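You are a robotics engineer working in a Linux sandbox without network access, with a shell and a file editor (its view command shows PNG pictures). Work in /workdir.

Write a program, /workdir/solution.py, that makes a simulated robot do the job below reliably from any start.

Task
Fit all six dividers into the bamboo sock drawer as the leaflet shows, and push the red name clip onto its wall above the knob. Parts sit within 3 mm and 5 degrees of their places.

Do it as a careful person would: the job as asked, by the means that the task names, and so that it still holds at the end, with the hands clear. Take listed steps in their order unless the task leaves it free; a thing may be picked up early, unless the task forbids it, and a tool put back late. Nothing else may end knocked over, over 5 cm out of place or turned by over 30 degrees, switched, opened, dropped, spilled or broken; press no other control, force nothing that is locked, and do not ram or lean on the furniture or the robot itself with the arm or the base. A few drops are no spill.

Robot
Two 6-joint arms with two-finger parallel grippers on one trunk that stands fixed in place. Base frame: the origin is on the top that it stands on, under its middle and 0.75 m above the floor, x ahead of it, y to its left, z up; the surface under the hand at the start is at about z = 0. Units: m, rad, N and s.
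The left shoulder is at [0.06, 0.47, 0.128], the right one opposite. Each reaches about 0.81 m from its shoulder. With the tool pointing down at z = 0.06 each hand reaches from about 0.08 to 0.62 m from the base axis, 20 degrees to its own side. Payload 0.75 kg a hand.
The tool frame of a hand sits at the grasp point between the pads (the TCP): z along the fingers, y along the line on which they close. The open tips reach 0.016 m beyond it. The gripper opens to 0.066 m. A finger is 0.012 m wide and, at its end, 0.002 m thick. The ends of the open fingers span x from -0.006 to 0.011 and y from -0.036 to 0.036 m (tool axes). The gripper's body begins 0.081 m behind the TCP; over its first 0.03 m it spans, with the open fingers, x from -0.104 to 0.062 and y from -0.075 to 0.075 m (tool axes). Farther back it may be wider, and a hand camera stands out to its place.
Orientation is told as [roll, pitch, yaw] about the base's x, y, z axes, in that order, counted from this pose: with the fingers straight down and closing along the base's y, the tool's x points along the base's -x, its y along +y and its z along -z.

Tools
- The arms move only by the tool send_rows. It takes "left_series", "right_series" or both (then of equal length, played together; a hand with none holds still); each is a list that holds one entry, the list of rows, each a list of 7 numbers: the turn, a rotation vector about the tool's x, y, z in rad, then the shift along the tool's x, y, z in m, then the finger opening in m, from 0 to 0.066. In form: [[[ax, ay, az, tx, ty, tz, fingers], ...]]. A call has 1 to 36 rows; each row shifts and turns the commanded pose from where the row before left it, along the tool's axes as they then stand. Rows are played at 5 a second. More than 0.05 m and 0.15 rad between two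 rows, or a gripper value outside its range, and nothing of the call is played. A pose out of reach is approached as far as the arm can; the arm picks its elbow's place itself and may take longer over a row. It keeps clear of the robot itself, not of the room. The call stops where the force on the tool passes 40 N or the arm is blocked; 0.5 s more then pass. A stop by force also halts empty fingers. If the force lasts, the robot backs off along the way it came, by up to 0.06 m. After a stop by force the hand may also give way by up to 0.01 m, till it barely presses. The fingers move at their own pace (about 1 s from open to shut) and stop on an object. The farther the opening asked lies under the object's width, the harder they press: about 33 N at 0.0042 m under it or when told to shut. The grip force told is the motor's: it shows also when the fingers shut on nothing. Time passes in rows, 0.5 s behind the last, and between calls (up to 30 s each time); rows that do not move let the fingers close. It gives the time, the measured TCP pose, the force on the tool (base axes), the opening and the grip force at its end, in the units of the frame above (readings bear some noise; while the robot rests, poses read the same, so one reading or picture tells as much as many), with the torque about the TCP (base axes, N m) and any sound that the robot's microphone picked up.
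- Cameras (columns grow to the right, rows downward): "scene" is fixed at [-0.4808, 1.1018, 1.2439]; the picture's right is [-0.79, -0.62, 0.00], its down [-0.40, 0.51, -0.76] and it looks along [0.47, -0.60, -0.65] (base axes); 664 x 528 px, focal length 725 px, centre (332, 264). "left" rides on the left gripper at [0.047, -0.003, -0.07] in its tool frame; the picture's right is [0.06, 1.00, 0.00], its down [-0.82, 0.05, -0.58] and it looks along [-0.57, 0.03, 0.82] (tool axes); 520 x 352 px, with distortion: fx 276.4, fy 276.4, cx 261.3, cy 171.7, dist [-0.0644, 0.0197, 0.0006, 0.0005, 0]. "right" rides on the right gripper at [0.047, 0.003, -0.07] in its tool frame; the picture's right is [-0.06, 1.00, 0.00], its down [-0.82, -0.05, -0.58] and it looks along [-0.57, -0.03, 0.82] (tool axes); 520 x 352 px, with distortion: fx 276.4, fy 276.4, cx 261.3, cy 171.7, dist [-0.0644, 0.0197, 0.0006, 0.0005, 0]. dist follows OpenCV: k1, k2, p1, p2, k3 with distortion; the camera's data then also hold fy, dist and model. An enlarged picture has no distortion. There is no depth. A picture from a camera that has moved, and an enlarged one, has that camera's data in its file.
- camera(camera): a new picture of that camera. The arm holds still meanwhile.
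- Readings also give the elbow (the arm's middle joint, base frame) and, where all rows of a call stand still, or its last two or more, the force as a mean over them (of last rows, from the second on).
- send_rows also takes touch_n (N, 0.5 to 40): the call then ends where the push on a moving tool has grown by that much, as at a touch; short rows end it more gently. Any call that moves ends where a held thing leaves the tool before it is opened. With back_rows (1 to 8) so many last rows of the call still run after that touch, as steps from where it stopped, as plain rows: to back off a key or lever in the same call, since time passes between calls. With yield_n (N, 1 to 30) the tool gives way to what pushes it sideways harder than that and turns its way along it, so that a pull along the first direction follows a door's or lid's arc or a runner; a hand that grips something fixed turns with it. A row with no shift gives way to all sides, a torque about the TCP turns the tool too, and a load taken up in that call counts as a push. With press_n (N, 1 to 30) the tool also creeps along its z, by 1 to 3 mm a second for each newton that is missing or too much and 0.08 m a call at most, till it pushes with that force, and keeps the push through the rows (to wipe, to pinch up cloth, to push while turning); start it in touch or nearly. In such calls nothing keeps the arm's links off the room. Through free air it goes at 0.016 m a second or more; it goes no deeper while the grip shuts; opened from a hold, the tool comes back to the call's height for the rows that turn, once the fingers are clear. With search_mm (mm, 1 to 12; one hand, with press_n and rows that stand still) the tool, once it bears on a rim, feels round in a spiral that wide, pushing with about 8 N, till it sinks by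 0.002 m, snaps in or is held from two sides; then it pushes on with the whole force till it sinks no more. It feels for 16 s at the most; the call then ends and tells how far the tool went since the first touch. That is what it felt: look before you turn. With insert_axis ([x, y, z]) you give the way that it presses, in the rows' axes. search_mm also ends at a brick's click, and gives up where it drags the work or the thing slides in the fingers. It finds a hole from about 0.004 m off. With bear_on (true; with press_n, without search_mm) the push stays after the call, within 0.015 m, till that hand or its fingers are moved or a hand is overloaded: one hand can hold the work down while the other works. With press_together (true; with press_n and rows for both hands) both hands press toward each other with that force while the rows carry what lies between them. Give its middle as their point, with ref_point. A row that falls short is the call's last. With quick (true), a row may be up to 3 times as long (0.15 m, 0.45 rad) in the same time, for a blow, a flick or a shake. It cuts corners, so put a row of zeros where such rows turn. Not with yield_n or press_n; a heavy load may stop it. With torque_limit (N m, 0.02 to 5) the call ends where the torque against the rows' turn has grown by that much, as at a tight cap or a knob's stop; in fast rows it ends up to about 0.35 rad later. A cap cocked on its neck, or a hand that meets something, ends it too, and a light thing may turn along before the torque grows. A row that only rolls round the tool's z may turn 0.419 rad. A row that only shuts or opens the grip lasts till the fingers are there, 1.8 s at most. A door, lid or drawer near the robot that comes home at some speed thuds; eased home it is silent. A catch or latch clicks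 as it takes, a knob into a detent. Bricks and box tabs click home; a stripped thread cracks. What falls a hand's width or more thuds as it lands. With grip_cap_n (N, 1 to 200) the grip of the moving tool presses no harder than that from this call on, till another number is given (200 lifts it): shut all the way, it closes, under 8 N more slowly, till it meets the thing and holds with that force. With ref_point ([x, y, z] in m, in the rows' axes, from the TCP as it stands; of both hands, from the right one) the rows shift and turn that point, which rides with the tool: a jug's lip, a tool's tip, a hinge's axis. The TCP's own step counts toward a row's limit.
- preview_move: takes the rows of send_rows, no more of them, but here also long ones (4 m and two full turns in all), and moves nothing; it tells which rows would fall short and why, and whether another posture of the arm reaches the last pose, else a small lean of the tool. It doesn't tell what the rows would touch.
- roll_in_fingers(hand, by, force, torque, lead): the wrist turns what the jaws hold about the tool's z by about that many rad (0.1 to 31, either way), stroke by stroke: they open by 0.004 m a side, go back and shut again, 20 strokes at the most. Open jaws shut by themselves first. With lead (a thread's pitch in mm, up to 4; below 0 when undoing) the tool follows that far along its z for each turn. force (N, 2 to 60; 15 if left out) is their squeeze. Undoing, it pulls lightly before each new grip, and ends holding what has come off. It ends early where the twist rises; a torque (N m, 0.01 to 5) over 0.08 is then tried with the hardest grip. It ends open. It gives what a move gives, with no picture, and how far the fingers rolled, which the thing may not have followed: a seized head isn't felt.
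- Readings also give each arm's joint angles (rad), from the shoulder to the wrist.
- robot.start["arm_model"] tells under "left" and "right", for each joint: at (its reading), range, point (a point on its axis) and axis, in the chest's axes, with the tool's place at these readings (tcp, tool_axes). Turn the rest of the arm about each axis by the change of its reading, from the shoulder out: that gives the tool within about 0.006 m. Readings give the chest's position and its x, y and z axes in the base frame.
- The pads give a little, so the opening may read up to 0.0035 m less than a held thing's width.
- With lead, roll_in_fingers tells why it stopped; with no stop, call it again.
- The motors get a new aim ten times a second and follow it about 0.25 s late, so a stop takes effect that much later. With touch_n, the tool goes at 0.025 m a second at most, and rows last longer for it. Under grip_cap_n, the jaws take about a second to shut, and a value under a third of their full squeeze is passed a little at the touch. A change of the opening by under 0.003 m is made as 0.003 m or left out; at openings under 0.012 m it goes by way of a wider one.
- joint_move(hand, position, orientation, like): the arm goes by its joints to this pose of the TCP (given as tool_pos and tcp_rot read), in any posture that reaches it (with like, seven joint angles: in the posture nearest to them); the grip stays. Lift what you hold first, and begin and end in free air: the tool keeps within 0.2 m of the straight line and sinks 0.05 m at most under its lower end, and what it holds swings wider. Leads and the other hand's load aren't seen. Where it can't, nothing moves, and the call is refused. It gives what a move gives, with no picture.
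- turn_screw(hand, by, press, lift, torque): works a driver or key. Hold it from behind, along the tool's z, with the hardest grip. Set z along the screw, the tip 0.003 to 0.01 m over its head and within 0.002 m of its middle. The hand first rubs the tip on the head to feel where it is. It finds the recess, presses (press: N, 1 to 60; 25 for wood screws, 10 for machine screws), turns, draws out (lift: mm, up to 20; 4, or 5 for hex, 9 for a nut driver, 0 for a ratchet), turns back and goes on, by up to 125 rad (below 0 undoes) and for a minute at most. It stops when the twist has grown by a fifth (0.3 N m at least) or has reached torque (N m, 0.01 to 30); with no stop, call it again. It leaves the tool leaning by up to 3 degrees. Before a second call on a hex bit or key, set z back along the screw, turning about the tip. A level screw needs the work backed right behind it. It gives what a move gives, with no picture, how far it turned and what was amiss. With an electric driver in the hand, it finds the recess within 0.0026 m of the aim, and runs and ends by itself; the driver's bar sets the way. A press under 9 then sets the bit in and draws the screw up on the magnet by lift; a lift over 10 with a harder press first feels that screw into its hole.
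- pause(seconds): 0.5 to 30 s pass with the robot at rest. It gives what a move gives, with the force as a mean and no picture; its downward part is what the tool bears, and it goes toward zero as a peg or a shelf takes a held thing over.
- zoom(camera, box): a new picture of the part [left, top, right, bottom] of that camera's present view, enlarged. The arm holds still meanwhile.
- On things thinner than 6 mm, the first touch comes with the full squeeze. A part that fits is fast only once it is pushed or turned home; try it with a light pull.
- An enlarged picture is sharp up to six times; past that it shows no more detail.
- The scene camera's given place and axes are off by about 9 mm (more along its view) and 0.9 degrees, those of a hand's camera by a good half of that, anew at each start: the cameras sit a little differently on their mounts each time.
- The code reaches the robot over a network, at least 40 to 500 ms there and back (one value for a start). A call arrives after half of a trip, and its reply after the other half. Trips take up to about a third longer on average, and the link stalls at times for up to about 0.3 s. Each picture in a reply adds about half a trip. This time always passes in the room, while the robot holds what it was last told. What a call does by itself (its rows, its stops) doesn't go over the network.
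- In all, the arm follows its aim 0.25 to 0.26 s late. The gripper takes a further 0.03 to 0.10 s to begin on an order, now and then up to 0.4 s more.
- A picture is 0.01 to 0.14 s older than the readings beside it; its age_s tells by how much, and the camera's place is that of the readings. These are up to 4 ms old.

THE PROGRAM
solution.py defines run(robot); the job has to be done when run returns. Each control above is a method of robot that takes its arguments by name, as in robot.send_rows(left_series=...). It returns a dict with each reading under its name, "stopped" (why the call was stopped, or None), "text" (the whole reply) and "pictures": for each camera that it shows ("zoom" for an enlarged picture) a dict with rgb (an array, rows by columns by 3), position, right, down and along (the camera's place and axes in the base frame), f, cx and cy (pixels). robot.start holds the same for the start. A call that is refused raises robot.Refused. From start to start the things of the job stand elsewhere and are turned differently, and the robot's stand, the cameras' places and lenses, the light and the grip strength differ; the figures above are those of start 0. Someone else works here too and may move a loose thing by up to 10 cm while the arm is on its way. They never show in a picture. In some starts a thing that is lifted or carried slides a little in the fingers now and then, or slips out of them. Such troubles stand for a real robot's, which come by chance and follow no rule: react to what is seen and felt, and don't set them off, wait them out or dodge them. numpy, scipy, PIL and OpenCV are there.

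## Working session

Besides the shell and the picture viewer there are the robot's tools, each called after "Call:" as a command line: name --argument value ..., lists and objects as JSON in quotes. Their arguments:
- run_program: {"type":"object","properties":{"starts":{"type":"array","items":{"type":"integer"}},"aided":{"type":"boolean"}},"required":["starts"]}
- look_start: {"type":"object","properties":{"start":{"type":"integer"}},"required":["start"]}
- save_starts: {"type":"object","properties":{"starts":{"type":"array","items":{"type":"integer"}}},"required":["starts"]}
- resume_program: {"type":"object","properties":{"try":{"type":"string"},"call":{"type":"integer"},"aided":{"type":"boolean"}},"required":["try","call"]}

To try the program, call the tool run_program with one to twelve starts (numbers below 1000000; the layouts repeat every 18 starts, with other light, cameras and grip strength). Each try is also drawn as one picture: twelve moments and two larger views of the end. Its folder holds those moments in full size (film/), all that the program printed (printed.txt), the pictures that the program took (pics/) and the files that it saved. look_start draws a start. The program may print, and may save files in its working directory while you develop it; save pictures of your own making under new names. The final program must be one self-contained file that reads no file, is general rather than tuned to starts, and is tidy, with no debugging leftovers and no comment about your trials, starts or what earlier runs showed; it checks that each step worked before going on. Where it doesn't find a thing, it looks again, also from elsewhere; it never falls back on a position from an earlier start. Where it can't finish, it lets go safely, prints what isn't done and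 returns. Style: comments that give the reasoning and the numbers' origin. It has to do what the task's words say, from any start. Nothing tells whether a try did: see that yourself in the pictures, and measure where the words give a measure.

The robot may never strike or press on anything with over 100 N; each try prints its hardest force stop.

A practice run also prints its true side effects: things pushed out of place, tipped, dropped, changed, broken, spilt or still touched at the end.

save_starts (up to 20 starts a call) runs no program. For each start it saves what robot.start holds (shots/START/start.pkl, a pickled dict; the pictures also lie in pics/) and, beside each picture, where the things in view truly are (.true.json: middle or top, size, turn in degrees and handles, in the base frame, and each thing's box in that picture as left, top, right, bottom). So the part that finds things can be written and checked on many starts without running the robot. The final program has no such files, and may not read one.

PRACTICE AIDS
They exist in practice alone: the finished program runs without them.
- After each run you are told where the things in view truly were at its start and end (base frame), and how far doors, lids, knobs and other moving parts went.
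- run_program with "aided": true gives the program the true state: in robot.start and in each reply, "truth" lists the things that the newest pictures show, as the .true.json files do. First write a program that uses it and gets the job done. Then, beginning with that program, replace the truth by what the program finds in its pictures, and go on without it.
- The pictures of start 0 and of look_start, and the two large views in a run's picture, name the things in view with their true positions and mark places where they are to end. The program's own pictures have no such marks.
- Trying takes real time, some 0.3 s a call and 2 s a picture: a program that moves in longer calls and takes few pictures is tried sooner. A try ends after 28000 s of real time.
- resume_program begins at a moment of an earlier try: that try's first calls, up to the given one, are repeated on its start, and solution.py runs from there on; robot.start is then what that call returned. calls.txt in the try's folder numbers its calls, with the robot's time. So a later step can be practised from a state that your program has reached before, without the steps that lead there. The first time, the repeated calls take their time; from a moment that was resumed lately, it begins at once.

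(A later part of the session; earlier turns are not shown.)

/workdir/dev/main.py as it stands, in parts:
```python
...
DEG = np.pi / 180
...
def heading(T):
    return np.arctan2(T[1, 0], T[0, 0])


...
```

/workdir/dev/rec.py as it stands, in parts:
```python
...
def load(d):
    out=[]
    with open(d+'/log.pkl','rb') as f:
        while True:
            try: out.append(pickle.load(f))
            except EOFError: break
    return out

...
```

```bash
cd /workdir && cat src/p6_moves.py src/p7_plan.py
```

```text
# ---------------------------------------------------------------------------------------------
# Getting about
# ---------------------------------------------------------------------------------------------

UP = 0.06       # how far a hand stands off, along its fingers, before and after a grip
LIFT = 0.09     # takes a part clear of its neighbours and of the drawer's rim
NARROW = 0.018  # how much wider than a part the fingers open beside its neighbours

# Poses of both hands for a look round: above all that stands on the board, and varied in every
# joint, so that the pictures calibrate the arms.
ROUND = np.array([((0.22, 0.06, 0.20, -0.2, -0.3, 0.3), (0.33, -0.38, 0.20, 0.0, -0.4, 1.5)),
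                  ((0.44, 0.20, 0.23, 0.0, 0.0, 1.3), (0.33, -0.20, 0.19, 0.0, 0.1, -0.3)),
                  ((0.37, 0.42, 0.28, 0.0, 0.1, 0.0), (0.22, -0.19, 0.16, 0.0, -0.6, 0.0)),
                  ((0.49, 0.29, 0.21, 0.0, -0.1, -2.3), (0.25, -0.02, 0.20, 0.2, -0.4, 0.5)),
                  ((0.36, 0.33, 0.22, 0.0, -0.4, -1.5), (0.30, -0.12, 0.24, 0.0, -0.5, 1.2)),
                  ((0.22, 0.31, 0.18, 0.0, -0.4, -0.2), (0.47, -0.11, 0.20, 0.0, -0.5, 1.9))])


def box(x, y, z, T=np.eye(4)):
    return Body(Shape([(x, y, z, 'dark')]), T)


class Mover(Bench):
    """Moves the arms among the things."""

    def __init__(self, robot):
        super().__init__(robot)
        self.fixtures, self.lookouts, self.random = [], ROUND, np.random.default_rng(0)

    def other(self, arm):
        return self.arms[arm is self.arms[0]]

    def surroundings(self):
        """What stands round the board is not mapped but kept out of: the mast behind, the leaflet
        leaning back ahead, the clear box on the left, odds and ends on the right."""
        board = shift(*self.board.T[:2, 3])
        return [box((-400, 38), (-38, 38), (0, 600)), box((-400, 58), (-58, 58), (0, 110)),
                box((0, 300), (-350, 350), (0, 320), board @ shift(x=0.21) @ turn(y=28 * DEG)),
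                box((-220, 400), (458, 900), (0, 235), board),
                box((-250, 400), (-900, -600), (0, 60), board),
                box((0, 400), (-900, -760), (0, 320), board)]

    def obstacles(self, but):
        """The table comes first. It counts as 5 mm lower, since fingertips may touch the mat."""
        return ([box((-900, 900), (-900, 900), (-200, MAT_Z / MM - 5))] + self.fixtures
                + [Body(KNOB, self.drawer.T @ self.front())]
                + [body for body in self.things if body not in (self.board, but)])

    def route(self, arm, goal):
        """Joint positions through which the arm gets to the goal with 15 mm to spare."""
        obstacles = self.obstacles(arm.load) + self.other(arm).bodies()
        ends = [arm.clearance(q, obstacles) for q in (arm.q, goal)]
        if ends[1] < 0:
            return None

        def free(a, b):
            count = int(np.abs((b - a) * (1, 1, 1, 0.5, 0.5, 0.4)).max() / 0.04) + 2
            for q in np.linspace(a, b, count)[np.argsort(np.arange(count) * 0.618 % 1)]:
                # Near an end that is itself in a tight spot, less has to do.
                need = min([0.015] + [gap - MM + 0.05 * np.abs(q - end).max()
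                                      for gap, end in zip(ends, (arm.q, goal))])
                if arm.clearance(q, obstacles) < need:
                    return False
            return True

        def raised(q, height):
            above = arm.solve(shift(z=height) @ arm.tool(q))
            return q - (0, 2 * height, 0, 0, 0, 0) if above is None else above

        routes = [[goal]] + [[raised(arm.q, h), raised(goal, h), goal] for h in (0.04, 0.08, 0.14)]
        for spread in np.linspace(0.1, 0.7, 120):
            via = np.clip((arm.q + goal) / 2 + self.random.normal(0, spread, 6), LOWEST, HIGHEST)
            routes += [[via, goal], [raised(arm.q, 0.04), via, raised(goal, 0.04), goal]]
        return next((stops for stops in routes
                     if all(free(a, b) for a, b in zip([arm.q] + stops, stops))), None)

    def go_to_any(self, arm, poses):
        """Takes the tool to the first of the poses to which there is a free way, if any."""
        for T in poses:
            goal = arm.solve(T, margin=-0.02)
            stops = goal is not None and self.route(arm, goal)
            if stops:
                log('travel', arm.side, len(stops), T[:3, 3] / MM)
                arm.sweep(stops, 0.8 if arm.load else 1)
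                return True
        return False

    def travel(self, arm, T):
        other = self.other(arm)
        if not (self.go_to_any(arm, [T])
                or not other.load and self.park(other) and self.go_to_any(arm, [T])):
            raise Trouble(f'there is no free way for the {arm.side} arm')

    def park(self, arm):
        """Draws an arm back, high over its own end of the board."""
        side = np.sign(arm.shoulder[1])
        return self.go_to_any(arm, [tool_pose(0.24, 0.33 * side, 0.22, 0, 0, -0.6 * side)])

    def watch(self, arm, body):
        """Sends a free hand to where its camera shows the most of a body's edges."""
        focus, choices, other = body.middle(), [], self.other(arm).bodies()
        lowered = [Body(link.shape, shift(z=-LIFT) @ link.T) for link in other]
        obstacles = self.obstacles(None) + other + lowered
        bearing = np.arctan2(*(focus - arm.shoulder)[1::-1])
        view = View(arm.lens, None, None, other, Body(hand_shape(WIDE), inverse(arm.mount)))
        # The body is to appear 10 degrees short of the fingertips, where nothing hides it.
        eye = inverse(shift(*arm.mount[:3, 3]) @ turn(y=-17 * DEG))
        for swing, dip, far in itertools.product(span(1.2, 0.4), (30, 45, 60),
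                                                 (0.22, 0.3, 0.38, 0.46)):
            T = (shift(*focus) @ turn(z=bearing + swing) @ turn(y=(dip - 90) * DEG) @ DOWN
                 @ shift(z=-far) @ eye)
            q = arm.solve(T, margin=0.03)
            if q is not None and arm.clearance(q, obstacles, WIDE) > 0.025:
                view.T = T @ arm.mount
                outline = view.outline([body, self.drawer], self.things, spacing=3)
                counts = np.bincount(3 * outline.owner + outline.axis, minlength=6)
                worth = np.sqrt(counts) @ (1, 1, 1, 0.3, 0.3, 0.3)
                choices.append((1.5 * np.abs(q - arm.q).max() - worth, T))
        arm.opening = WIDE
        if not self.go_to_any(arm, cheapest(choices)[:8]):
            raise Trouble(f'the {arm.side} hand has nowhere to watch from')

    def survey(self):
        """Looks over the whole board with the free hands, each time from a little elsewhere."""
        area = list(itertools.product((0.15, 0.62), (-0.4, 0.62), (0, 0.08)))
        for arm in self.arms:
            arm.take_up()
        overviews, closeups = [self.view(None, area)], [self.view(arm) for arm in self.arms]
        for pair in self.lookouts:
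            for arm, p in sorted(zip(self.arms, pair), key=lambda each: -abs(each[1][1])):
                if not self.board:
                    arm.sweep([arm.joints(tool_pose(*p))])
                elif not arm.load:
                    arm.opening = WIDE
                    self.go_to_any(arm, [shift(z=z) @ tool_pose(*p) for z in (0, 0.05)])
            overviews.append(self.view(None, area))
            closeups += [self.view(arm) for arm in self.arms if not arm.load]
        self.lookouts = ROUND + self.random.uniform(-1, 1, ROUND.shape) * doubt(0.012, 0.08)
        scene = without_arms(overviews)
        if self.board:
            self.take_stock([scene] + closeups)
        else:
            self.take_stock(self.map_table(scene, closeups))
            self.fixtures = self.surroundings() + [Body(RACKS[part.shape], part.level())
                                                   for part in self.loose() if part.shape in RACKS]


# ---------------------------------------------------------------------------------------------
# Choosing grips. A grip is the part's pose in the tool frame.
# ---------------------------------------------------------------------------------------------

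def grips(shape, faces, places, tilts, depths):
    """Grips with their costs: at these places along the part (mm from its middle), leaning outward
    by these tilts (degrees), with the fingertips so deep (mm). The best of each comes first.

    faces: turns of the part's axes, after which the hand comes down z and closes along y.
    """
    found, middle = [], shift(z=shape.height / 2)
    for face, (i, x), (j, tilt), (k, deep), flip, spin in itertools.product(
            faces, enumerate(places), enumerate(tilts), enumerate(depths), (0, np.pi), (0, np.pi)):
        if x or tilt or not spin:
            top = apply(inverse(middle @ face), shape.corners)[:, 2].max()
            # The hand leans about a point 6 mm from the tips, which is 10 mm beyond its origin.
            tool = (middle @ face @ turn(z=flip) @ shift(x * MM, 0, top + (6 - deep) * MM)
                    @ turn(y=tilt * DEG) @ turn(z=spin) @ shift(z=10 * MM) @ DOWN)
            found.append((0.4 * i + 0.25 * j + 0.6 * k, inverse(tool)))
    return found


TOP, BOTTOM, SIDES = np.eye(4), turn(x=np.pi), [turn(x=np.pi / 2), turn(x=-np.pi / 2)]
BETWEEN_SLOTS = {LONG: (0, 62, 120), SHORT: (0, 63)}
NEAR_ENDS = {LONG: (112, 74, 144), SHORT: (80, 60, 90)}

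# For fitting: from the top, where the fingers pass between the crossing dividers.
FITTING = {shape: grips(shape, [TOP], places, (0, 10, 20, 30), (22, 14))
           for shape, places in BETWEEN_SLOTS.items()}
FITTING[CLIP] = grips(CLIP, [TOP], [0], (0, 10, 20, 30), [14])
# For passing from hand to hand: leaning out from an end, which leaves the middle free.
PASSING = {shape: grips(shape, [TOP, BOTTOM], places, (60, 50, 40, 30, 15), (18, 11))
           for shape, places in NEAR_ENDS.items()}
PASSING[CLIP] = []
# For a part that has fallen: a divider across its height or by its foot, the clip by its ends.
FETCHING = {shape: grips(shape, SIDES, places, (0, 15, 30), (12, 6.5))
            + grips(shape, [BOTTOM], places, (0, 15, 30), (22, 14))
            for shape, places in BETWEEN_SLOTS.items()}
FETCHING[CLIP] = grips(CLIP, [face @ turn(z=np.pi / 2) for face in (TOP, BOTTOM, *SIDES)],
                       [0], (0, 15, 30, 45), [13])


def width_in(shape, grip):
    return np.ptp(shape.corners, axis=0)[np.abs(grip[1, :3]).argmax()]


def squared(shape, grip):
    """A grip once the pads have centred the part and turned it parallel to them."""
    across = grip[:3, np.abs(grip[1, :3]).argmax()]
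    T = pose(matrix(np.cross(across * np.sign(across[1]), (0, 1, 0)))) @ grip
    return shift(y=-Body(shape, T).middle()[1]) @ T


def strain(q):
    """A stretched arm sags and sticks more, so its fine moves are coarser."""
    return 10 * max(0.85 - q[2], 0)


def hands_fit(shape, given, taken):
    """Whether a second hand can come and take a part that the first one holds."""
    hand, spheres = Body(hand_shape(width_in(shape, given)), inverse(given)), hand_spheres(WIDE)
    return all((hand.distances(apply(inverse(taken) @ shift(z=-back), spheres[:, :3]))
                - spheres[:, 3]).min() > 0.012 for back in (0, UP / 2, UP))


class Planner(Mover):
    """Finds poses at which a hand can grip, pass on, set down or fit a part."""

    def can(self, arm, part, T, grip, lift=LIFT):
        """Whether the arm can hold the part at T, come and go, and lift it. A grip that it has
        already is never quite the planned one, so that gets some leeway."""
        tool, leeway = T @ inverse(grip), grip is arm.grip
        qs = [arm.solve(P, 0.0 if leeway else 0.03)
              for P in (tool, tool @ shift(z=-UP), shift(z=lift) @ tool)]
        if any(q is None for q in qs) or np.ptp(qs, axis=0).max() > 1 + 0.1 * leeway:
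            return False
        opening, obstacles = min(width_in(part.shape, grip) + NARROW, WIDE), self.obstacles(part)
        return all(arm.clearance(q, obstacles, fingers, loaded=False) > (spare - 3 * leeway) * MM
                   for q, fingers, spare in zip(qs, (opening, WIDE, opening), (0, 8, 8)))

    def way_in(self, arm, part, grip, place):
        """The place, turned end for end if that suits the arm better, and the strain there."""
        choices = []
        if grip[2, 2] < -0.8 and abs(grip[1, 1]) > 0.9:  # from the top, across the thickness
            for seat in (place, place @ turn(z=np.pi)):
                q = arm.solve(self.drawer.T @ seat @ inverse(grip))
                if q is not None:
                    choices.append((strain(q) + 0.01 * abs(q[5]), (seat, strain(q))))
        lift = RIM - place[2, 3] + 0.025
        return next((way for way in cheapest(choices)
                     if self.can(arm, part, self.drawer.T @ way[0], grip, lift)), (None, np.inf))

    def meeting(self, giver, part, given, taken):
        """Where in the air a part can pass from one hand to the other with the least ado."""
        if not hands_fit(part.shape, given, taken):
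            return None
        taker, choices = self.other(giver), []
        for lean in (0, 0.25, 0.5, 0.7):  # the taker points straight down, or both lean in part
            down = unit(lean * given[2, :3] + (1 - lean) * taken[2, :3])
            level = pose(Rotation.align_vectors([(0, 0, -1)], [down])[0].as_matrix())
            level = level @ shift(z=-part.shape.height / 2)
            for x, y, z, yaw in itertools.product((0.3, 0.38), (-0.06, 0.02, 0.1), (0.16, 0.21, 0.26),
                                                  np.arange(12) * np.pi / 6):
                T = shift(x, y, z) @ turn(z=yaw) @ level
                qs = [giver.solve(T @ inverse(given), 0.15), taker.solve(T @ inverse(taken), 0.15)]
                if all(q is not None for q in qs):
                    bent = np.square(np.array(qs) - (0, 0, 1.5, 0, 1.3, 0)) @ (1, 1, 1, 1, 1, 0.2)
                    choices.append((bent.sum() + 2 * lean + 5 * z, (T, qs)))
        obstacles = self.obstacles(part)
        for T, qs in cheapest(choices)[:60]:
            points = apply(T, part.shape.points[::12])
            if (min(body.distances(points).min() for body in obstacles) > 0.03
                    and taker.clearance(qs[1], giver.bodies(qs[0])[:2], WIDE, loaded=False) > 0.02
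                    and self.can(giver, part, T, given, 0) and self.can(taker, part, T, taken, 0)):
                return T
        return None

    def free_spot(self, arm, part, grip, roll):
        """Where on the mat a part can be set down with room round it, rolled about its length."""
        rest = turn(x=roll)
        rest[2, 3] = -apply(rest, part.shape.corners)[:, 2].min()
        if (rest @ inverse(grip))[2, 2] > -0.45:  # the hand would lie on the table
            return None
        poses = np.array([self.board.T @ shift(x, y) @ turn(z=yaw) @ rest for x, y, yaw in
                          itertools.product(span(0.39, 0.03), span(0.15, 0.03), span(np.pi, np.pi / 4))])
        spine = np.outer(span(part.shape.half_length, 0.04), (1, 0, 0)) + (0, 0, 0.013)
        points = np.concatenate([apply(T, spine) for T in poses])
        room = np.min([body.distances(points) for body in self.obstacles(part)[1:]], 0)
        room = room.reshape(len(poses), -1).min(1)
        far = np.linalg.norm(poses[:, :3, 3] - self.drawer.T[:3, 3], axis=1)
        far += np.linalg.norm(poses[:, :3, 3] - self.arms[0].shoulder, axis=1)
        return next((T for T in cheapest(zip(far - 20 * np.minimum(room, 0.07), poses))[:300]
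                     if self.can(arm, part, T, grip)), None)

    def ways(self, part, place):
        """Ways to get a part on toward its place, cheapest first: (arm, grip, step, how). The
        arm has the part in that grip, or picks it up so; then comes the step."""
        shape, holder, firsts = part.shape, self.holder(part), []
        if holder:
            firsts.append((0, holder, holder.grip))
        else:
            for (cost, grip), arm in itertools.product(
                    FITTING[shape] + PASSING[shape] + FETCHING[shape], self.arms):
                tool = part.T @ inverse(grip)
                if tool[2, 2] < -0.4 and self.can(arm, part, part.T, grip):
                    firsts.append((cost + strain(arm.solve(tool)), arm, grip))
        lasts = [(cost + self.way_in(arm, part, grip, place)[1], arm, grip)
                 for cost, grip in FITTING[shape] for arm in self.arms]
        ways = []
        for cost, arm, grip in firsts:
            ways.append((cost + self.way_in(arm, part, grip, place)[1], (arm, grip, 'fit', place)))
            ways += [(cost + 2 + more, (arm, grip, 'pass', taken))
                     for more, taker, taken in lasts if taker is not arm]
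            # These only change the grip: the other hand will pass it back, or it is picked up anew.
            ways += [(cost + 9 + more, (arm, grip, 'pass', taken)) for more, taken in PASSING[shape]]
            if shape is CLIP:
                ways += [(cost + 9 + 3 * abs(roll), (arm, grip, 'set down', roll))
                         for roll in (0, np.pi / 2, -np.pi / 2)]
        return cheapest(way for way in ways if way[0] < np.inf)
```

```bash
cd /workdir && cat src/p8_job.py dev/tail.py; cat dev/util.py dev/sim0.py dev/t20.py dev/build.sh
```

```text
# ---------------------------------------------------------------------------------------------
# The job
# ---------------------------------------------------------------------------------------------

def ends_off(part, goal):
    """How far the part's two lower ends are from the goal's, in the goal's axes."""
    ends = np.outer((-1, 1), (part.shape.half_length, 0, 0))
    return apply(inverse(goal) @ part.T, ends) - ends


class Job(Planner):
    """Does the leaflet's steps."""

    def take(self, arm, part, grip):
        """Grips a part where it rests or where the other hand holds it, unless it has moved."""
        giver, width = self.holder(part), width_in(part.shape, grip)
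        arm.opening, expected = WIDE, part.T
        self.travel(arm, part.T @ inverse(grip) @ shift(z=-UP))
        self.look([part], [arm, giver] if giver else [arm])
        if np.abs(ends_off(part, expected)).max() > 0.012:
            log('moved', ends_off(part, expected).ravel() / MM)
            return
        goal = part.T @ inverse(grip)
        arm.set_fingers(min(width + NARROW, WIDE))
        for stop in (goal @ shift(z=-0.025), goal):
            arm.line(stop)
            arm.trim(stop, within=MM)
        log('at grip', offset(arm.tool(), goal) / MM)
        arm.set_fingers(0.0)
        log('width', arm.width / MM)
        if not width - 3.7 * MM < arm.width < width + 3 * MM:  # the pads give by up to 3.5 mm
            raise Trouble('the grip missed it')
        arm.load, arm.grip = part, squared(part.shape, inverse(arm.tool()) @ part.T)
        if giver:
            self.let_go(giver)
        else:
            arm.line(shift(z=LIFT) @ arm.tool())

    def let_go(self, arm):
        arm.load = None
        arm.set_fingers(min(arm.width + NARROW, WIDE))
        arm.line(arm.tool() @ shift(z=-UP))

    def hand_over(self, giver, part, T, grip):
        taker = self.other(giver)
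        self.travel(giver, T @ inverse(giver.grip))
        self.watch(taker, part)  # from the side first: on its way in, it sees the part edge-on
        self.look([part], self.arms)
        self.take(taker, part, grip)

    def set_down(self, arm, part, T):
        self.travel(arm, shift(z=LIFT) @ T @ inverse(arm.grip))
        arm.line(shift(z=-MM) @ T @ inverse(arm.grip), pace=0.25)
        part.T = T
        self.let_go(arm)

    def insert(self, arm, part, seat):
        """Lines a held part up over its seat, lowers it in, presses it home and checks it."""
        entry = RIM - seat[2, 3]  # its height above its seat when it reaches the rim

        def goal(height=0.0):
            return self.drawer.T @ shift(z=height) @ seat

        def go(height):
            arm.line(goal(height) @ inverse(arm.grip), pace=0.2)

        def trim():
            arm.trim(goal() @ inverse(arm.grip), arm.grip)

        def creep(top, bottom):
            for height in np.arange(top - 4 * MM, bottom, -4 * MM):
                go(height)
                trim()

        def measure():
            self.look([self.drawer, part], self.arms, apply(goal(), part.shape.corners))
            log('ends', ends_off(part, goal()).ravel() / MM, 'grip', offset(arm.grip, grip0) / MM)
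            return ends_off(part, goal())

        def line_up():
            for _ in range(4):
                trim()
                off = measure()
                if np.abs(off[:, :2]).max() < MM:  # the chamfers catch about 2.5 mm
                    break
            return off[:, 2].mean()

        grip0 = arm.grip
        self.travel(arm, goal(entry + 0.025) @ inverse(arm.grip))
        self.watch(self.other(arm), part)
        for _ in range(4):
            measure()
            if not self.can(arm, part, goal(), arm.grip, entry):
                return  # it has slid too far in the fingers; the next step changes the grip
            go(entry + 6 * MM)
            creep(line_up(), entry)
            go(entry - 7 * MM)
            if measure()[:, 2].max() < entry - 2.5 * MM:  # both ends have entered
                break
            go(entry + 0.02)
        else:
            raise Trouble('it does not go in')
        if part.shape is CLIP:  # nothing guides it along the wall
            creep(entry - 7 * MM, 2 * MM)
            line_up()
        go(-MM)
        for force in (12, 26):  # push fits take up to 24 N
            if measure()[:, 2].min() > 2 * MM or part.shape is CLIP and force < 20:
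                arm.push_down(force)
        self.let_go(arm)
        arm.set_fingers(WIDE)
        measure()

    def seat_of(self, part, place):
        """The place, turned as the part is, if it sits there. The walls hide a divider's ends,
        but then they also hold it along its length."""
        limits = np.array([2.2 if part.shape is CLIP else 8, 2.5, 2.2]) * MM
        for seat in (place, place @ turn(z=np.pi)):
            if (not self.holder(part) and part.T[2, 2] > np.cos(4.5 * DEG)
                    and (np.abs(ends_off(part, self.drawer.T @ seat)) < limits).all()):
                return seat
        return None

    def advance(self, part, place):
        """Takes the next step on a part's way to its place; False if there is no way."""
        for arm, grip, step, how in self.ways(part, place):
            if step == 'fit':
                T = self.way_in(arm, part, grip, how)[0]
            else:
                T = (self.meeting if step == 'pass' else self.free_spot)(arm, part, grip, how)
            if T is None:
                continue
            log('==', NAMES[part.shape], arm.side, 'has' if arm.load else 'takes', desc(grip), step, desc(how) if step == 'pass' else '')
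            if not arm.load:
                self.take(arm, part, grip)
            elif step == 'fit':
                self.insert(arm, part, T)
            elif step == 'pass':
                self.hand_over(arm, part, T, how)
            else:
                self.set_down(arm, part, T)
            return True
        return False

    def back_off(self):
        """Gets both hands out of wherever a failed step has left them."""
        reply = self.robot.pause(seconds=1)  # what has fallen comes to rest
        for arm in self.arms:
            arm.read(reply)
        for arm in sorted(self.arms, key=lambda each: each.load is not None):
            with contextlib.suppress(Trouble, self.robot.Refused):
                room = arm.clearance(arm.q, self.obstacles(arm.load), WIDE)
                if room < 0.02 and arm.load:
                    arm.line(shift(z=max(0.11 - arm.load.corners()[:, 2].min(), 0)) @ arm.tool())
                elif room < 0.02 or not arm.load and arm.width < NARROW:
                    self.let_go(arm)

    def put_away(self):
        """Sets down on the mat whatever a hand still holds."""
        for arm in self.arms:
            for roll in (0, np.pi / 2, -np.pi / 2, np.pi):
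                with contextlib.suppress(Trouble, self.robot.Refused):
                    T = self.free_spot(arm, arm.load, arm.grip, roll) if arm.load else None
                    if T is not None:
                        self.set_down(arm, arm.load, T)

    def fill(self, shape, place):
        """Gets a part of this shape to the place. After each mishap it takes stock and goes on."""
        mishaps, astray = 0, False
        for _ in range(30):
            try:
                keep(self)
                if astray:
                    if mishaps % 3 == 0:  # the same grip keeps failing: start afresh
                        self.put_away()
                    self.survey()
                    astray = False
                parts = [part for part in self.loose() if part.shape is shape]
                for part in parts:
                    if self.seat_of(part, place) is not None:
                        self.seats[part] = self.seat_of(part, place)
                        return True
                held = [part for part in parts if self.holder(part)]
                if not held:
                    for arm in self.arms:
                        arm.calibrate()
                # A fallen part may be in the others' way, so it comes first; then the nearest.
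                parts.sort(key=lambda part: (part.upright(), np.linalg.norm(
                    part.middle() - self.drawer.middle())))
                if not any(self.advance(part, place) for part in held or parts):
                    raise Trouble('no hand gets at it' if parts else 'it is not to be seen')
            except (Trouble, self.robot.Refused) as trouble:
                log('TROUBLE', trouble)
                print(f'{NAMES[shape]}: {trouble}')
                self.back_off()
                mishaps, astray = mishaps + 1, True
                if mishaps == 8:
                    break
        return False

    def places(self):
        """In the leaflet's order. The short dividers stand on the right, so those nearest to the
        left arm go to the places that only it reaches."""
        for y in LONG_GROOVES:
            yield LONG, shift(0, y * MM, FLOOR)
        shorts = [shift(x * MM, 0, FLOOR) @ turn(z=np.pi / 2) for x in SHORT_GROOVES]
        for place in sorted(shorts, key=lambda T: -(self.drawer.T @ T)[1, 3]):
            yield SHORT, place
        # The clip straddles wall and lining, and its back rests on the rim.
        yield CLIP, self.front() @ shift(0, -99.5 * MM, RIM - 23 * MM)

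    def work(self):
        for _ in range(4):
            try:
                self.survey()
                break
            except (Trouble, self.robot.Refused) as trouble:
                log('TROUBLE', trouble)
                print(f'first look round: {trouble}')
        else:
            return
        for shape, place in self.places():
            if not self.fill(shape, place):
                self.put_away()
                break
        for arm in self.arms:
            with contextlib.suppress(Trouble, self.robot.Refused):
                self.park(arm)


def run(robot):
    job = JOB[0] = Job(robot)
    job.work()
    for shape in (LONG, SHORT, CLIP):
        missing = PARTS.count(shape) - sum(part.shape is shape for part in job.seats)
        if missing:
            print(f'Not done: {missing} x {NAMES[shape]} not fitted.')


# ---- development only ----
import sys, time
sys.path.insert(0, '/workdir/dev')
np.set_printoptions(precision=1, suppress=True, linewidth=220, legacy='1.25')
LOG = [sys.stdout, None]
def _one_thread():
    import ctypes
        lib = ctypes.CDLL(path)
        for name in ('openblas_set_num_threads', 'scipy_openblas_set_num_threads', 'scipy_openblas_set_num_threads64_', 'openblas_set_num_threads64_'):
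            if hasattr(lib, name): getattr(lib, name)(1)
    cv2.setNumThreads(1)
_one_thread()
def log(*a):
    print(f'[{LOG[1].n if LOG[1] else 0}|{time.process_time():.0f}]', *[round(float(x), 2) if isinstance(x, (float, np.floating)) else x for x in a], file=LOG[0], flush=True)
_run = run
def run(robot):
    from rec import Rec
    import traceback
    cv2.setNumThreads(1)
    LOG[:] = open('log.txt', 'w'), Rec(robot)
    try:
        _run(LOG[1])
    except Exception:
        log(traceback.format_exc()); print(LOG[1].n, traceback.format_exc().strip().splitlines()[-1][:200])
JOB = [None]
def draw(view, bodies, world):
    im = view.rgb.copy(); o = view.outline(bodies, world)
    if len(o.points):
        gap, w, _ = view.match(o, 2)
        for p, g, a in zip(o.pixels, gap, w): cv2.circle(im, tuple(np.round(p).astype(int)), 0 if a > 0 and abs(g) < 1 else 1, (0, 0, 255) if a > 0 and abs(g) < 1 else (255, 0, 255), -1)
    return im
def show(bench, views):
    import os
    d = getattr(LOG[1], '__dict__', {}).get('d', '.') + '/looks'; os.makedirs(d, exist_ok=True)
    ims = [draw(v, bench.things, bench.things) for v in views]
    cols = max(len(ims) // 2, 1)
    side = np.zeros((706, 520 * cols, 3), np.uint8)
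    for i, im in enumerate(ims[1:]): side[353 * (i % 2):353 * (i % 2) + im.shape[0], 520 * (i // 2):520 * (i // 2) + im.shape[1]] = im[::-1, ::-1][:353, :520]
    cv2.imwrite(f'{d}/{LOG[1].n:03d}.jpg', np.hstack([np.pad(ims[0], ((0, 706 - len(ims[0])), (0, 0), (0, 0))), side])[..., ::-1], [cv2.IMWRITE_JPEG_QUALITY, 92])
def desc(g):
    t = inverse(g); return f"[x{t[0,3]/MM:.0f} z{t[2,3]/MM:.0f} dir {(t[:3,2]*100).astype(int)} cl {'xyz'[np.abs(t[:3,1]).argmax()]} c{'+' if t[0,0]>0 else '-'}]"
def keep(job):
    import pickle, os
    if type(job.robot).__name__ != 'Rec': return
    shapes = dict(DRAWER=DRAWER, BOARD=BOARD, LONG=LONG, SHORT=SHORT, CLIP=CLIP)
    state = dict(scene=job.scene_pose, knob=job.knob_votes, racks=[('LONG' if b.shape is RACKS[LONG] else 'SHORT', b.T) for b in job.fixtures if b.shape in RACKS.values()], things=[([k for k, v in shapes.items() if v is b.shape][0], b.T, job.seats.get(b)) for b in job.things],
                 arms=[{k: (job.things.index(v) if k == 'load' and v else v) for k, v in a.__dict__.items() if k not in ('robot', 'lens')} for a in job.arms])
    os.makedirs('states', exist_ok=True); pickle.dump(state, open(f'states/{job.robot.n:03d}.pkl', 'wb'))
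def restore(job, path):
    import pickle
    state = pickle.load(open(path, 'rb')) if isinstance(path, str) else __import__('copy').deepcopy(path)
    job.scene_pose, job.things, job.seats = state['scene'], [], {}
    for name, T, seat in state['things']:
        b = Body(globals()[name], T); job.things.append(b)
        if seat is not None: job.seats[b] = seat
    job.drawer, job.board = job.things[:2]
    job.knob_votes = state.get('knob', 1); job.fixtures = job.surroundings() + [Body(RACKS[globals()[n]], T) for n, T in state.get('racks', [])]
    for a, d in zip(job.arms, state['arms']):
        a.__dict__.update(d)
        if a.load is not None: a.load = job.things[a.load]
import sys,time,pickle; sys.path.insert(0,'/workdir/dev')
from main import *
import main, rec
from mont import mont
np.set_printoptions(precision=2,suppress=True,linewidth=200)
def campose(p):
    u,_,vt=np.linalg.svd(np.array([p['right'],p['down'],p['along']]).T); return pose(u@vt,p['position'])
def draw(view,bodies,world,k=1):
    im=cv2.resize(view.rgb,None,fx=k,fy=k,interpolation=cv2.INTER_CUBIC) if k!=1 else view.rgb.copy()
    if not bodies: return im
    o=view.outline(bodies,world)
    if len(o.points):
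        gap,w,_=view.match(o,2)
        for p,g,a in zip(o.pixels,gap,w): cv2.circle(im,tuple(np.round((p+.5)*k-.5).astype(int)),1 if k>1 else 0,(0,0,255) if a>0 and abs(g)<1 else (255,0,255),-1)
    return im
TRUE_NAMES={'bamboo sock drawer':DRAWER,'long divider':LONG,'short divider':SHORT,'red name clip':CLIP,'grey work board':BOARD}
def truth(things):
    W=[]
    for t in things:
        s=TRUE_NAMES.get(t['name'])
        if s and 'yaw' in t:
            z=MAT_Z if s in(BOARD,DRAWER) or t['foot_top_z'][0]<.0101 else t['foot_top_z'][0]-.0003
            T=shift(*t['centre'][:2],z)@turn(z=t['yaw']*DEG)
            W.append(Body(s,T@shift(y=.01) if s is DRAWER else T))
    return W
def err(b,W):
    c=min((w for w in W if w.shape is b.shape),key=lambda w:np.linalg.norm(w.T[:3,3]-b.T[:3,3]),default=None)
    if c is None: return None
    d=(heading(b.T)-heading(c.T)+np.pi/2)%np.pi-np.pi/2
    return np.r_[(b.T[:3,3]-c.T[:3,3])/MM,d/DEG].round(1)
class Done(BaseException): pass
class Replay:
    """Plays back a try's replies, whatever is asked."""
    class Refused(Exception): pass
    def __init__(s,d,upto=10**9):
        s.d=d if '/' in d else '/workdir/runs/'+d; s.L=rec.load(s.d); s.n=0; s.start=s.reply(0); s.upto=upto; main.LOG[1]=s
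    def reply(s,n):
        r=dict(s.L[n][3])
        r['pictures']={c:dict(p,n=n,rgb=cv2.imread(f'{s.d}/mine/{n:03d}_{c}.png')[...,::-1].copy()) for c,p in r.get('pictures',{}).items()}
        return r
    def __getattr__(s,name):
        def g(**kw):
            pic=name in('zoom','camera')
            while True:
                if s.n+1>min(s.upto,len(s.L)-1): raise Done()
                nxt=s.L[s.n+1]; ispic=nxt[1] in('zoom','camera')
                if pic and not ispic:
                    s.n+=1; s.last=s.reply(s.n)
                    for a in main.JOB[0].arms:
                        a.read(s.last)
                        if a.load: a.load.T=a.tool()@a.grip
                    continue
                if not pic and ispic: return s.last
                if name=='send_rows' and nxt[1]==name:
                    k=[k for k in kw if k.endswith('series')][0]; k2=[k for k in nxt[2] if k.endswith('series')][0]
                    a,b=len(kw[k][0]),len(nxt[2][k2][0])
                    if a==1 and b>1: return s.last
                    if a>1 and b==1:
                        s.n+=1; continue
                break
            s.n+=1
            r=s.reply(s.n)
            if pic:
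                p=list(r['pictures'].values())[0]; r['pictures']={'zoom':p,kw['camera']:p}
            else: s.last=r
            return r
        return g
from util import *
import json,io
class Still:
    class Refused(Exception): pass
    def __init__(s,n): s.start=pickle.load(open(f'/workdir/shots/{n}/start.pkl','rb'))
    def joint_move(s,**k): return s.start
def bench(n):
    j=Job(Still(n))
    t=json.load(open(f'/workdir/shots/{n}/pics/000_scene.true.json'))
    t=t if isinstance(t,list) else t['things']
    j.things=truth(t); j.drawer=[b for b in j.things if b.shape is DRAWER][0]; j.board=[b for b in j.things if b.shape is BOARD][0]
    j.fixtures=j.surroundings()+[Body(RACKS[p.shape],p.level()) for p in j.loose() if p.shape in RACKS]
    return j
PLACES = [(LONG, shift(0, y * MM, FLOOR)) for y in LONG_GROOVES]+[(SHORT, shift(x * MM, 0, FLOOR) @ turn(z=np.pi / 2)) for x in SHORT_GROOVES]+[(CLIP, shift(0, -99.5 * MM, RIM - 23 * MM))]
def state(run,n):
    j=Job(Still(int(run.split('start')[1])%18)); restore(j,f'/workdir/runs/{run}/states/{n:03d}.pkl'); return j
# replays the looks of one insertion: run, state number, last call
from sim0 import *
run,n,upto=sys.argv[1],int(sys.argv[2]),int(sys.argv[3])
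R=Replay(run,upto); j=main.JOB[0]=Job(R); restore(j,f'/workdir/runs/{run}/states/{n:03d}.pkl'); R.n=n; R.d0=R.d
arm=[a for a in j.arms if a.load][0]; part=arm.load
main.show=lambda *a:None
try:
  while True:
    while R.L[R.n+1][1] not in('zoom','camera'):
        R.n+=1; r=R.reply(R.n)
        for a in j.arms:
            if a.load and r[a.side+'_grip_width']>a.width+.003: a.load=None
            a.read(r)
    j.look([j.drawer,part],j.arms)
    seats=[p@turn(z=f) for s,p in PLACES+[(CLIP,turn(z=np.pi)@PLACES[-1][1])] if s is part.shape for f in(0,np.pi)]
    print('ENDS',min((ends_off(part,j.drawer.T@s) for s in seats),key=lambda e:np.abs(e[:,:2]).max()).ravel().round(4)/MM)
except Done: pass
if len(sys.argv)>4:
    R.n=upto-3; V=[j.view(a) for a in [None,*j.arms]]; j.fit(V,(2,2))
    ims=[draw(v,j.things,j.things,2) for v in V]
    cv2.imwrite('/tmp/v.png',np.vstack([ims[0][100:900,:1040],ims[1][::-1,::-1][150:]])[...,::-1])
#!/bin/sh
cd /workdir; cat src/p*.py dev/tail.py > dev/main.py; cp dev/main.py solution.py
```

```bash
cd /workdir && for s in 15 19; do echo "=== $s"; grep -n "name clip" runs/015_start$s/log.txt | head -12 | cut -c1-200; done; n=$(grep -n "== name clip" runs/015_start19/log.txt | head -1 | cut -d: -f1); sed -n "$n,+50p" runs/015_start19/log.txt | grep -v "bias\|  drawer" | cut -c1-200
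```

```text
=== 15
7:[38|7] add name clip 0.72 [385.2 404.5  21.5] [   0.    -0.1 -170.3]
336:[382|165] == name clip left takes [x3 z27 dir [-34   0 -93] cl y c-] fit 
358:[434|197] add name clip 0.71 [354.4 340.7  22.2] [   0.     0.  -155.5]
360:[434|198] == name clip left takes [x-3 z27 dir [ 34   0 -93] cl y c+] fit 
367:[444|199] == name clip left has [x-4 z27 dir [ 34   0 -93] cl y c+] fit 
405:[496|219] == name clip left takes [x-3 z27 dir [ 34   0 -93] cl y c+] fit 
412:[507|221] == name clip left has [x-3 z28 dir [ 34   0 -93] cl y c+] fit 
455:[567|249] == name clip left takes [x-3 z27 dir [ 34   0 -93] cl y c+] fit 
462:[581|250] == name clip left has [x-3 z27 dir [ 34   0 -93] cl y c+] fit 
500:[636|273] == name clip left takes [x-3 z27 dir [ 34   0 -93] cl y c+] fit 
507:[645|274] == name clip left has [x-4 z29 dir [ 34   0 -94] cl y c+] fit 
545:[698|293] == name clip left takes [x-3 z27 dir [ 34   0 -93] cl y c+] fit 
=== 19
7:[38|8] add name clip 0.65 [354.2 452.9  21.5] [ -0.   -0.  119.9]
26:[38|28] add name clip 0.82 [354.7 452.8  22.4] [  0.3   0.4 120.1]
329:[398|136] == name clip left takes [x0 z28 dir [   0    0 -100] cl y c+] set down 
336:[408|137] == name clip left has [x-1 z26 dir [  0   0 -99] cl y c+] set down 
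339:[413|138] == name clip left takes [x0 z28 dir [   0    0 -100] cl y c-] set down 
346:[423|138] == name clip left has [x-0 z25 dir [  0   0 -99] cl y c-] set down 
348:[427|139] == name clip left takes [x0 z28 dir [   0    0 -100] cl y c-] set down 
355:[436|139] == name clip left has [x1 z25 dir [  0   0 -99] cl y c-] set down 
357:[440|140] == name clip left takes [x0 z28 dir [   0    0 -100] cl y c-] set down 
364:[448|140] == name clip left has [x1 z25 dir [  0   0 -99] cl y c-] set down 
366:[452|141] == name clip left takes [x0 z28 dir [   0    0 -100] cl y c-] set down 
373:[465|142] == name clip left has [x1 z25 dir [  0   0 -99] cl y c-] set down 
[398|136] == name clip left takes [x0 z28 dir [   0    0 -100] cl y c+] set down 
[398|136] travel left 1 [354.4 453.4  96.5]
[401|137] look [0.75] [0.76, 0.73]
[406|137] at grip [ 0.1 -0.7 -1.7 -1.6  0.1 -1.2]
[407|137] width 16.8
[408|137] == name clip left has [x-1 z26 dir [  0   0 -99] cl y c+] set down 
[408|137] travel right 1 [ 240. -330.  220.]
[409|137] travel left 1 [235.6 227.2 124.9]
[413|138] == name clip left takes [x0 z28 dir [   0    0 -100] cl y c-] set down 
[413|138] travel left 1 [236.  227.6  96.5]
[417|138] look [0.93] [0.91, 0.74]
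[421|138] at grip [ 0.8  0.3 -3.4  2.2 -1.6 -2. ]
[422|138] width 16.8
[423|138] == name clip left has [x-0 z25 dir [  0   0 -99] cl y c-] set down 
[423|138] travel left 1 [236.3 228.  123.1]
[427|139] == name clip left takes [x0 z28 dir [   0    0 -100] cl y c-] set down 
[427|139] travel left 1 [236.6 228.3  96.5]
[430|139] look [0.92] [0.91, 0.73]
[434|139] at grip [ 0.1  0.4 -3.  -1.6  2.  -2.1]
[435|139] width 16.8
[436|139] == name clip left has [x1 z25 dir [  0   0 -99] cl y c-] set down 
[436|139] travel left 1 [236.9 228.7 123.8]
[440|140] == name clip left takes [x0 z28 dir [   0    0 -100] cl y c-] set down 
[440|140] travel left 1 [236.6 228.3  96.5]
[443|140] look [0.92] [0.91, 0.7]
[446|140] at grip [ 0.2  0.7 -3.5  2.4  0.  -3.1]
[447|140] width 16.8
[448|140] == name clip left has [x1 z25 dir [  0   0 -99] cl y c-] set down 
[448|141] travel left 1 [237.  228.7 123. ]
[452|141] == name clip left takes [x0 z28 dir [   0    0 -100] cl y c-] set down 
[452|141] travel left 1 [236.6 228.3  96.5]
[455|141] look [0.92] [0.91, 0.72]
[463|142] at grip [ 0.6  0.6 -3.5 -0.5  0.8 -3.1]
[464|142] width 16.8
[465|142] == name clip left has [x1 z25 dir [  0   0 -99] cl y c-] set down 
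[465|142] travel left 1 [237.3 229.1 123.4]
[469|142] == name clip left takes [x0 z28 dir [   0    0 -100] cl y c-] set down 
[469|142] travel left 1 [236.6 228.3  96.5]
[472|143] look [0.92] [0.91, 0.73]
```

```bash
cd /workdir && for r in runs/014_* runs/015_*; do echo "$r: $(grep knob $r/log.txt | tr '\n' ' ' | cut -c1-150)"; done; python3 - <<'E'
import json
for n in range(18):
    t=json.load(open(f'/workdir/shots/{n}/pics/000_scene.true.json')); t=t if isinstance(t,list) else t['things']
    d=[x for x in t if x['name']=='bamboo sock drawer'][0]; c=[x for x in t if x['name']=='red name clip']
    print(n,d['centre'],d['yaw'],[(x['centre'],x.get('yaw')) for x in c])
E
```

```text
runs/014_start18: [38|24] knob 0.62 [233|78] knob 1.4 [382|196] knob 2.38 [512|260] knob 3.69 [599|304] knob 4.89 [684|349] knob 5.85 [768|394] knob 6.18 [850|439] knob
runs/014_start21: [38|28] knob -0.41 [240|69] knob -1.41 [491|135] knob -3.03 
runs/014_start22: [38|23] knob 0.51 [199|58] knob -5.09 [503|157] knob -4.25 
runs/014_start27: [38|23] knob 0.29 
runs/014_start28: [38|21] knob 1.63 
runs/014_start33: [38|24] knob 0.65 [121|47] knob 1.63 
runs/015_start15: [38|29] knob 0.69 [434|197] knob 6.16 
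runs/015_start19: [38|28] knob -0.12 
runs/015_start20: [38|54] knob 0.46 [438|214] knob 12.69 [480|224] knob 12.33 [522|235] knob 12.91 [563|246] knob 13.44 [604|257] knob 13.72 [646|266] knob 13.85 [688|2
runs/015_start23: [38|30] knob -0.43 
runs/015_start24: [38|29] knob 0.39 
runs/015_start25: [38|28] knob -0.05 [379|132] knob -22.27 
runs/015_start26: [38|29] knob 0.33 [344|208] knob 8.48 
runs/015_start29: [38|29] knob -2.17 [362|143] knob -14.22 
0 [0.397, 0.11, 0.045] -90.0 [([0.433, 0.49, 0.022], -99.0)]
1 [0.355, 0.091, 0.045] -149.0 [([0.361, 0.453, 0.022], 120.0)]
2 [0.364, 0.107, 0.045] -110.0 [([0.468, 0.482, 0.022], 160.0)]
3 [0.371, 0.121, 0.045] -7.0 [([0.356, 0.455, 0.022], -102.0)]
4 [0.353, 0.159, 0.045] 164.0 [([0.415, 0.49, 0.022], -55.0)]
5 [0.413, 0.15, 0.045] -81.0 [([0.426, 0.476, 0.022], -13.0)]
6 [0.397, 0.16, 0.045] -90.0 [([0.472, 0.513, 0.022], 166.0)]
7 [0.395, 0.058, 0.045] -5.0 [([0.451, 0.463, 0.022], 138.0)]
8 [0.355, 0.131, 0.045] -22.0 [([0.484, 0.48, 0.022], 57.0)]
9 [0.371, 0.16, 0.045] 45.0 [([0.466, 0.533, 0.022], 114.0)]
10 [0.364, 0.105, 0.045] -173.0 [([0.453, 0.53, 0.022], 135.0)]
11 [0.38, 0.164, 0.045] 123.0 [([0.421, 0.559, 0.022], -82.0)]
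12 [0.339, 0.147, 0.045] -156.0 [([0.437, 0.495, 0.022], 36.0)]
13 [0.344, 0.109, 0.045] -160.0 [([0.45, 0.432, 0.022], 61.0)]
14 [0.36, 0.142, 0.045] 178.0 [([0.359, 0.528, 0.022], -18.0)]
15 [0.438, 0.147, 0.045] -86.0 [([0.386, 0.419, 0.022], -170.0)]
16 [0.389, 0.127, 0.045] -152.0 [([0.474, 0.449, 0.022], -113.0)]
17 [0.35, 0.084, 0.045] -88.0 [([0.387, 0.45, 0.022], 150.0)]
```

```bash
cd /workdir && ls runs/015_start24 runs/015_start24/film | head -50; ls runs/015_start24/looks | tail -5
```

```text
runs/015_start24:
calls.txt
film
film.png
log.pkl
log.txt
looks
mine
pics
printed.txt
solution.py
states

runs/015_start24/film:
00_0s.png
01_19s.png
02_48s.png
03_66s.png
04_134s.png
05_178s.png
06_260s.png
07_332s.png
08_470s.png
09_598s.png
10_799s.png
11_865s.png
451.jpg
470.jpg
474.jpg
479.jpg
485.jpg
```

View /workdir/runs/015_start24/film.png

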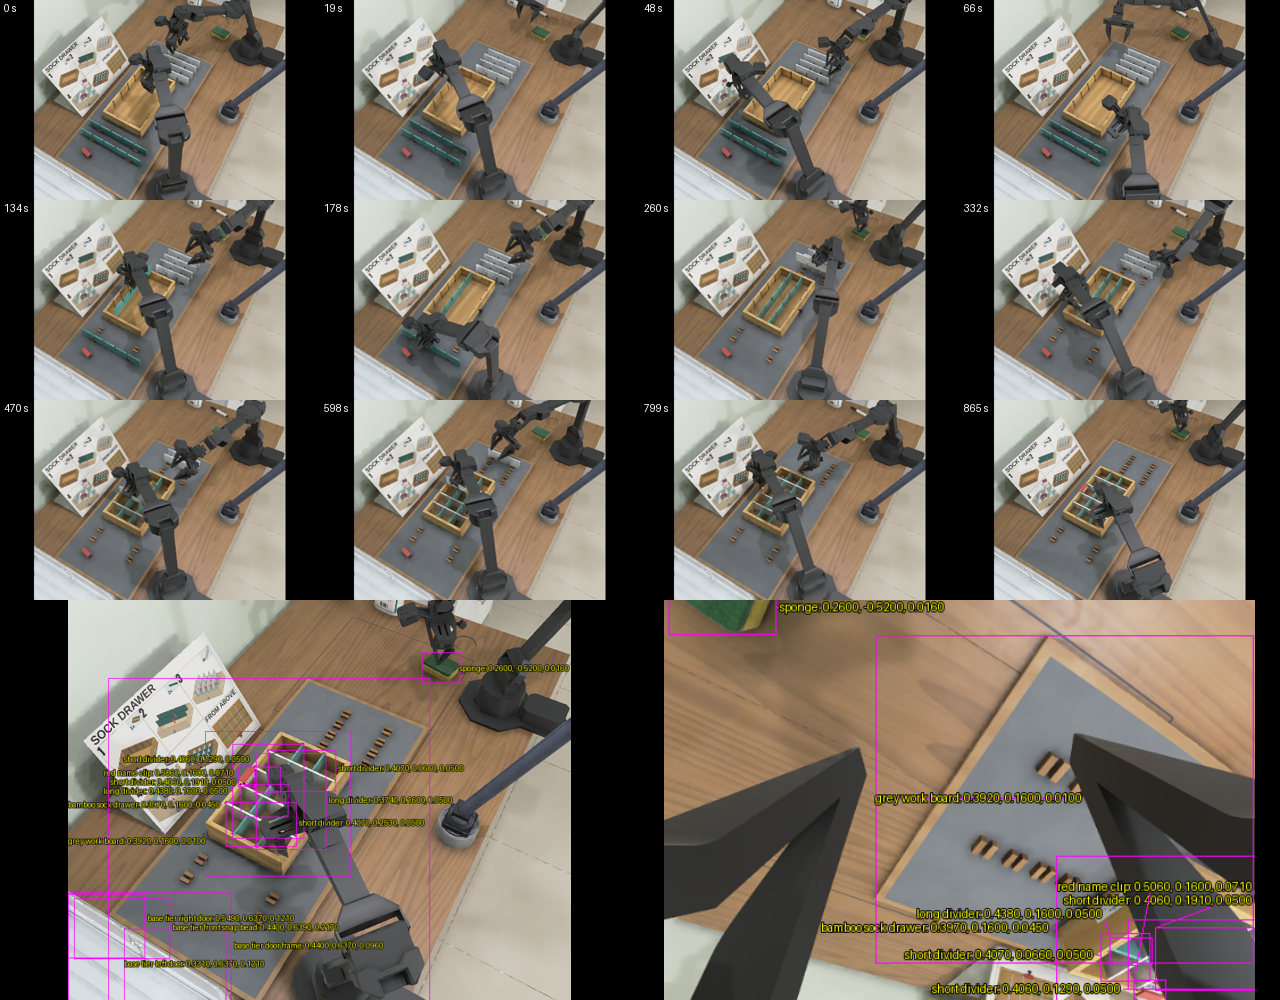

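```bash
cd /workdir && cat > dev/t22.py <<'E'
from sim0 import *
import glob,os
for r in sorted(glob.glob('/workdir/runs/01[45]_*')):
    n=int(r.split('start')[1])%18
    t=json.load(open(f'/workdir/shots/{n}/pics/000_scene.true.json')); t=t if isinstance(t,list) else t['things']
    yaw=[x for x in t if x['name']=='bamboo sock drawer'][0]['yaw']
    out=[]
    fs=sorted(glob.glob(r+'/states/*.pkl'),key=lambda f:int(os.path.basename(f)[:-4]))
    for f in fs[:30:2]:
        s=pickle.load(open(f,'rb')); h=heading(s['things'][0][1]); out.append(round(s['knob']*np.sign(np.cos(h-yaw*DEG)),1))
    print(os.path.basename(r),n,yaw,*out)
E
cd dev && python3 t22.py; cat t19.py; cat allooks.py t21.py
```

```text
014_start18 0 -90.0 -0.6 -0.6 -0.6 -0.6 -1.4 -1.4 -1.4 -2.4 -2.4 -3.7 -4.9 -5.8 -6.2 -7.6
014_start21 3 -7.0 -0.4 -0.4 -0.4 -0.9 -1.9 -1.9 -1.9 -2.4 -3.5 -3.5
014_start22 4 164.0 0.5 -2.4 -5.7 -5.1 -5.1 -7.1 -9.7 -9.7 -4.3
014_start27 9 45.0 0.3 0.3 0.3 0.3 0.3 0.3 0.3 0.3 0.3
014_start28 10 -173.0 1.6 1.6 1.6 1.6 1.6 1.6 1.6 1.6 1.6
014_start33 15 -86.0 -0.6 -1.3 -2.5 -3.1 -3.1 -5.1 -7.1 -7.1 -9.1 -9.9
015_start15 15 -86.0 -0.7 -5.7 -5.7 -5.7 -5.7 -5.7 -5.7 -5.7 -5.7 -6.2 -6.2 -6.2 -6.2 -6.2 -6.2
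015_start19 1 -149.0 0.1 -4.0 -9.3 -9.3 -10.9 -14.2 -18.1 -23.2 -23.2 -23.2 -23.2 -23.2 -23.2 -23.2 -23.2
015_start20 2 -110.0 -0.5 -2.7 -7.0 -7.0 -7.0 -8.8 -8.8 -12.6 -12.6 -12.3 -13.4 -13.8
015_start23 5 -81.0 -0.4 -0.4 -0.4 -0.4 -0.4 -0.4 -0.4 -0.4 -0.4 -0.4 -0.4 -0.4 -0.4 -0.4 -0.4
015_start24 6 -90.0 -0.4 -0.4 -0.4 -0.4 -0.4 -0.4 -0.4 -0.4 -0.4
015_start25 7 -5.0 0.0 6.3 10.9 11.6 17.6 22.2 22.2 22.3 22.3 22.3
015_start26 8 -22.0 0.3 3.4 6.5 6.5 6.2 8.5 8.5 8.5
015_start29 11 123.0 2.2 2.2 2.2 6.6 8.1 12.3 12.3 12.3 14.2
from util import *
R=Replay(sys.argv[1]); j=main.JOB[0]=Job(R); Arm.take_up=lambda s:None; main.show=lambda *a:None
j.survey(); print(R.n)
"""Iterates over the insertion looks of a run: yields (job, views, part) before each is fitted."""
from sim0 import *
import glob,io
def insertion_looks(run,only=None):
    R=Replay(run); j=main.JOB[0]=Job(R); main.show=lambda *a:None
    ns=sorted(int(p[-7:-4]) for p in glob.glob(f'/workdir/runs/{run}/states/???.pkl'))
    fits={int(l[1:l.index('|')]) for l in open(f'/workdir/runs/{run}/log.txt') if '==' in l and ' has ' in l and ' fit' in l}
    for n,end in zip(ns,ns[1:]+[len(R.L)-1]):
        if n not in fits: continue
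        restore(j,f'/workdir/runs/{run}/states/{n:03d}.pkl'); R.n=n
        part=[a.load for a in j.arms if a.load][0]
        if only and part.shape not in only: continue
        while R.n+3<=end:
            if R.L[R.n+1][1] not in('zoom','camera'):
                R.n+=1; r=R.reply(R.n)
                for a in j.arms:
                    if a.load and r[a.side+'_grip_width']>a.width+.003: a.load=None
                    a.read(r)
            else:
                yield j,[j.view(a) for a in [None,*j.arms]],part
def finish(j,views,part):
    if j.holder(part): j.put(part,part.T,views)
    for v in views[1:]:
        v.arm.bias=np.zeros(6); v.arm.bias=offset(v.T@inverse(v.arm.mount),v.arm.tool())
from allooks import *
main.LOG[0]=io.StringIO(); acc={}
for run in sys.argv[1:]:
    for k,(j,V,part) in enumerate(insertion_looks(run)):
        j.fit(V); finish(j,V,part)
        for b in [j.drawer,part]:
          for v in V:
            o=v.outline([b],j.things)
            if not len(o.points): continue
            gap,w,_=v.match(o,5); F=b.T@j.front() if b is j.drawer else b.T; L=apply(inverse(F),o.points)/MM
            sens=np.stack([((v.project(o.points+MM*F[:3,i])-o.pixels)*o.normals).sum(1) for i in range(3)],1)
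            for l,a,g,ww,s in zip(L,o.axis,gap,w,sens):
                key=[round(abs(x),1) for x in l]; key[a]='*'
                if b is j.drawer and key[2]==3 and a==0: key[1]=round(l[1])
                if b is j.drawer and a==2 and key[0]!=165: key=['groove']
                acc.setdefault((NAMES[b.shape][:5],*key),[]).append((g,ww,*s))
for key,r in sorted(acc.items(),key=str):
    r=np.array(r); ok=r[:,1]>0.3; S=r[ok,2:]; g=r[ok,0]; x=np.zeros(3)
    for it in range(8):
        w=1/(1+(g-S@x)**2); x=np.linalg.solve(S.T@(w[:,None]*S)+np.eye(3),S.T@(w*g))
    if len(r)>150 and (key[0] in('drawe','name ') or abs(x).max()>.3): print(*key,len(r),'hit %.2f'%np.mean(r[:,1]*(abs(r[:,0])<1.3)),x.round(1))
```

View /workdir/runs/015_start24/looks/038.jpg

```text
read_image /workdir/runs/015_start24/looks/038.jpg failed: ret.returncode=1, ret.stderr=b'convert: the picture is 4304x706 pixels; each side may be at most 4096\n'
```

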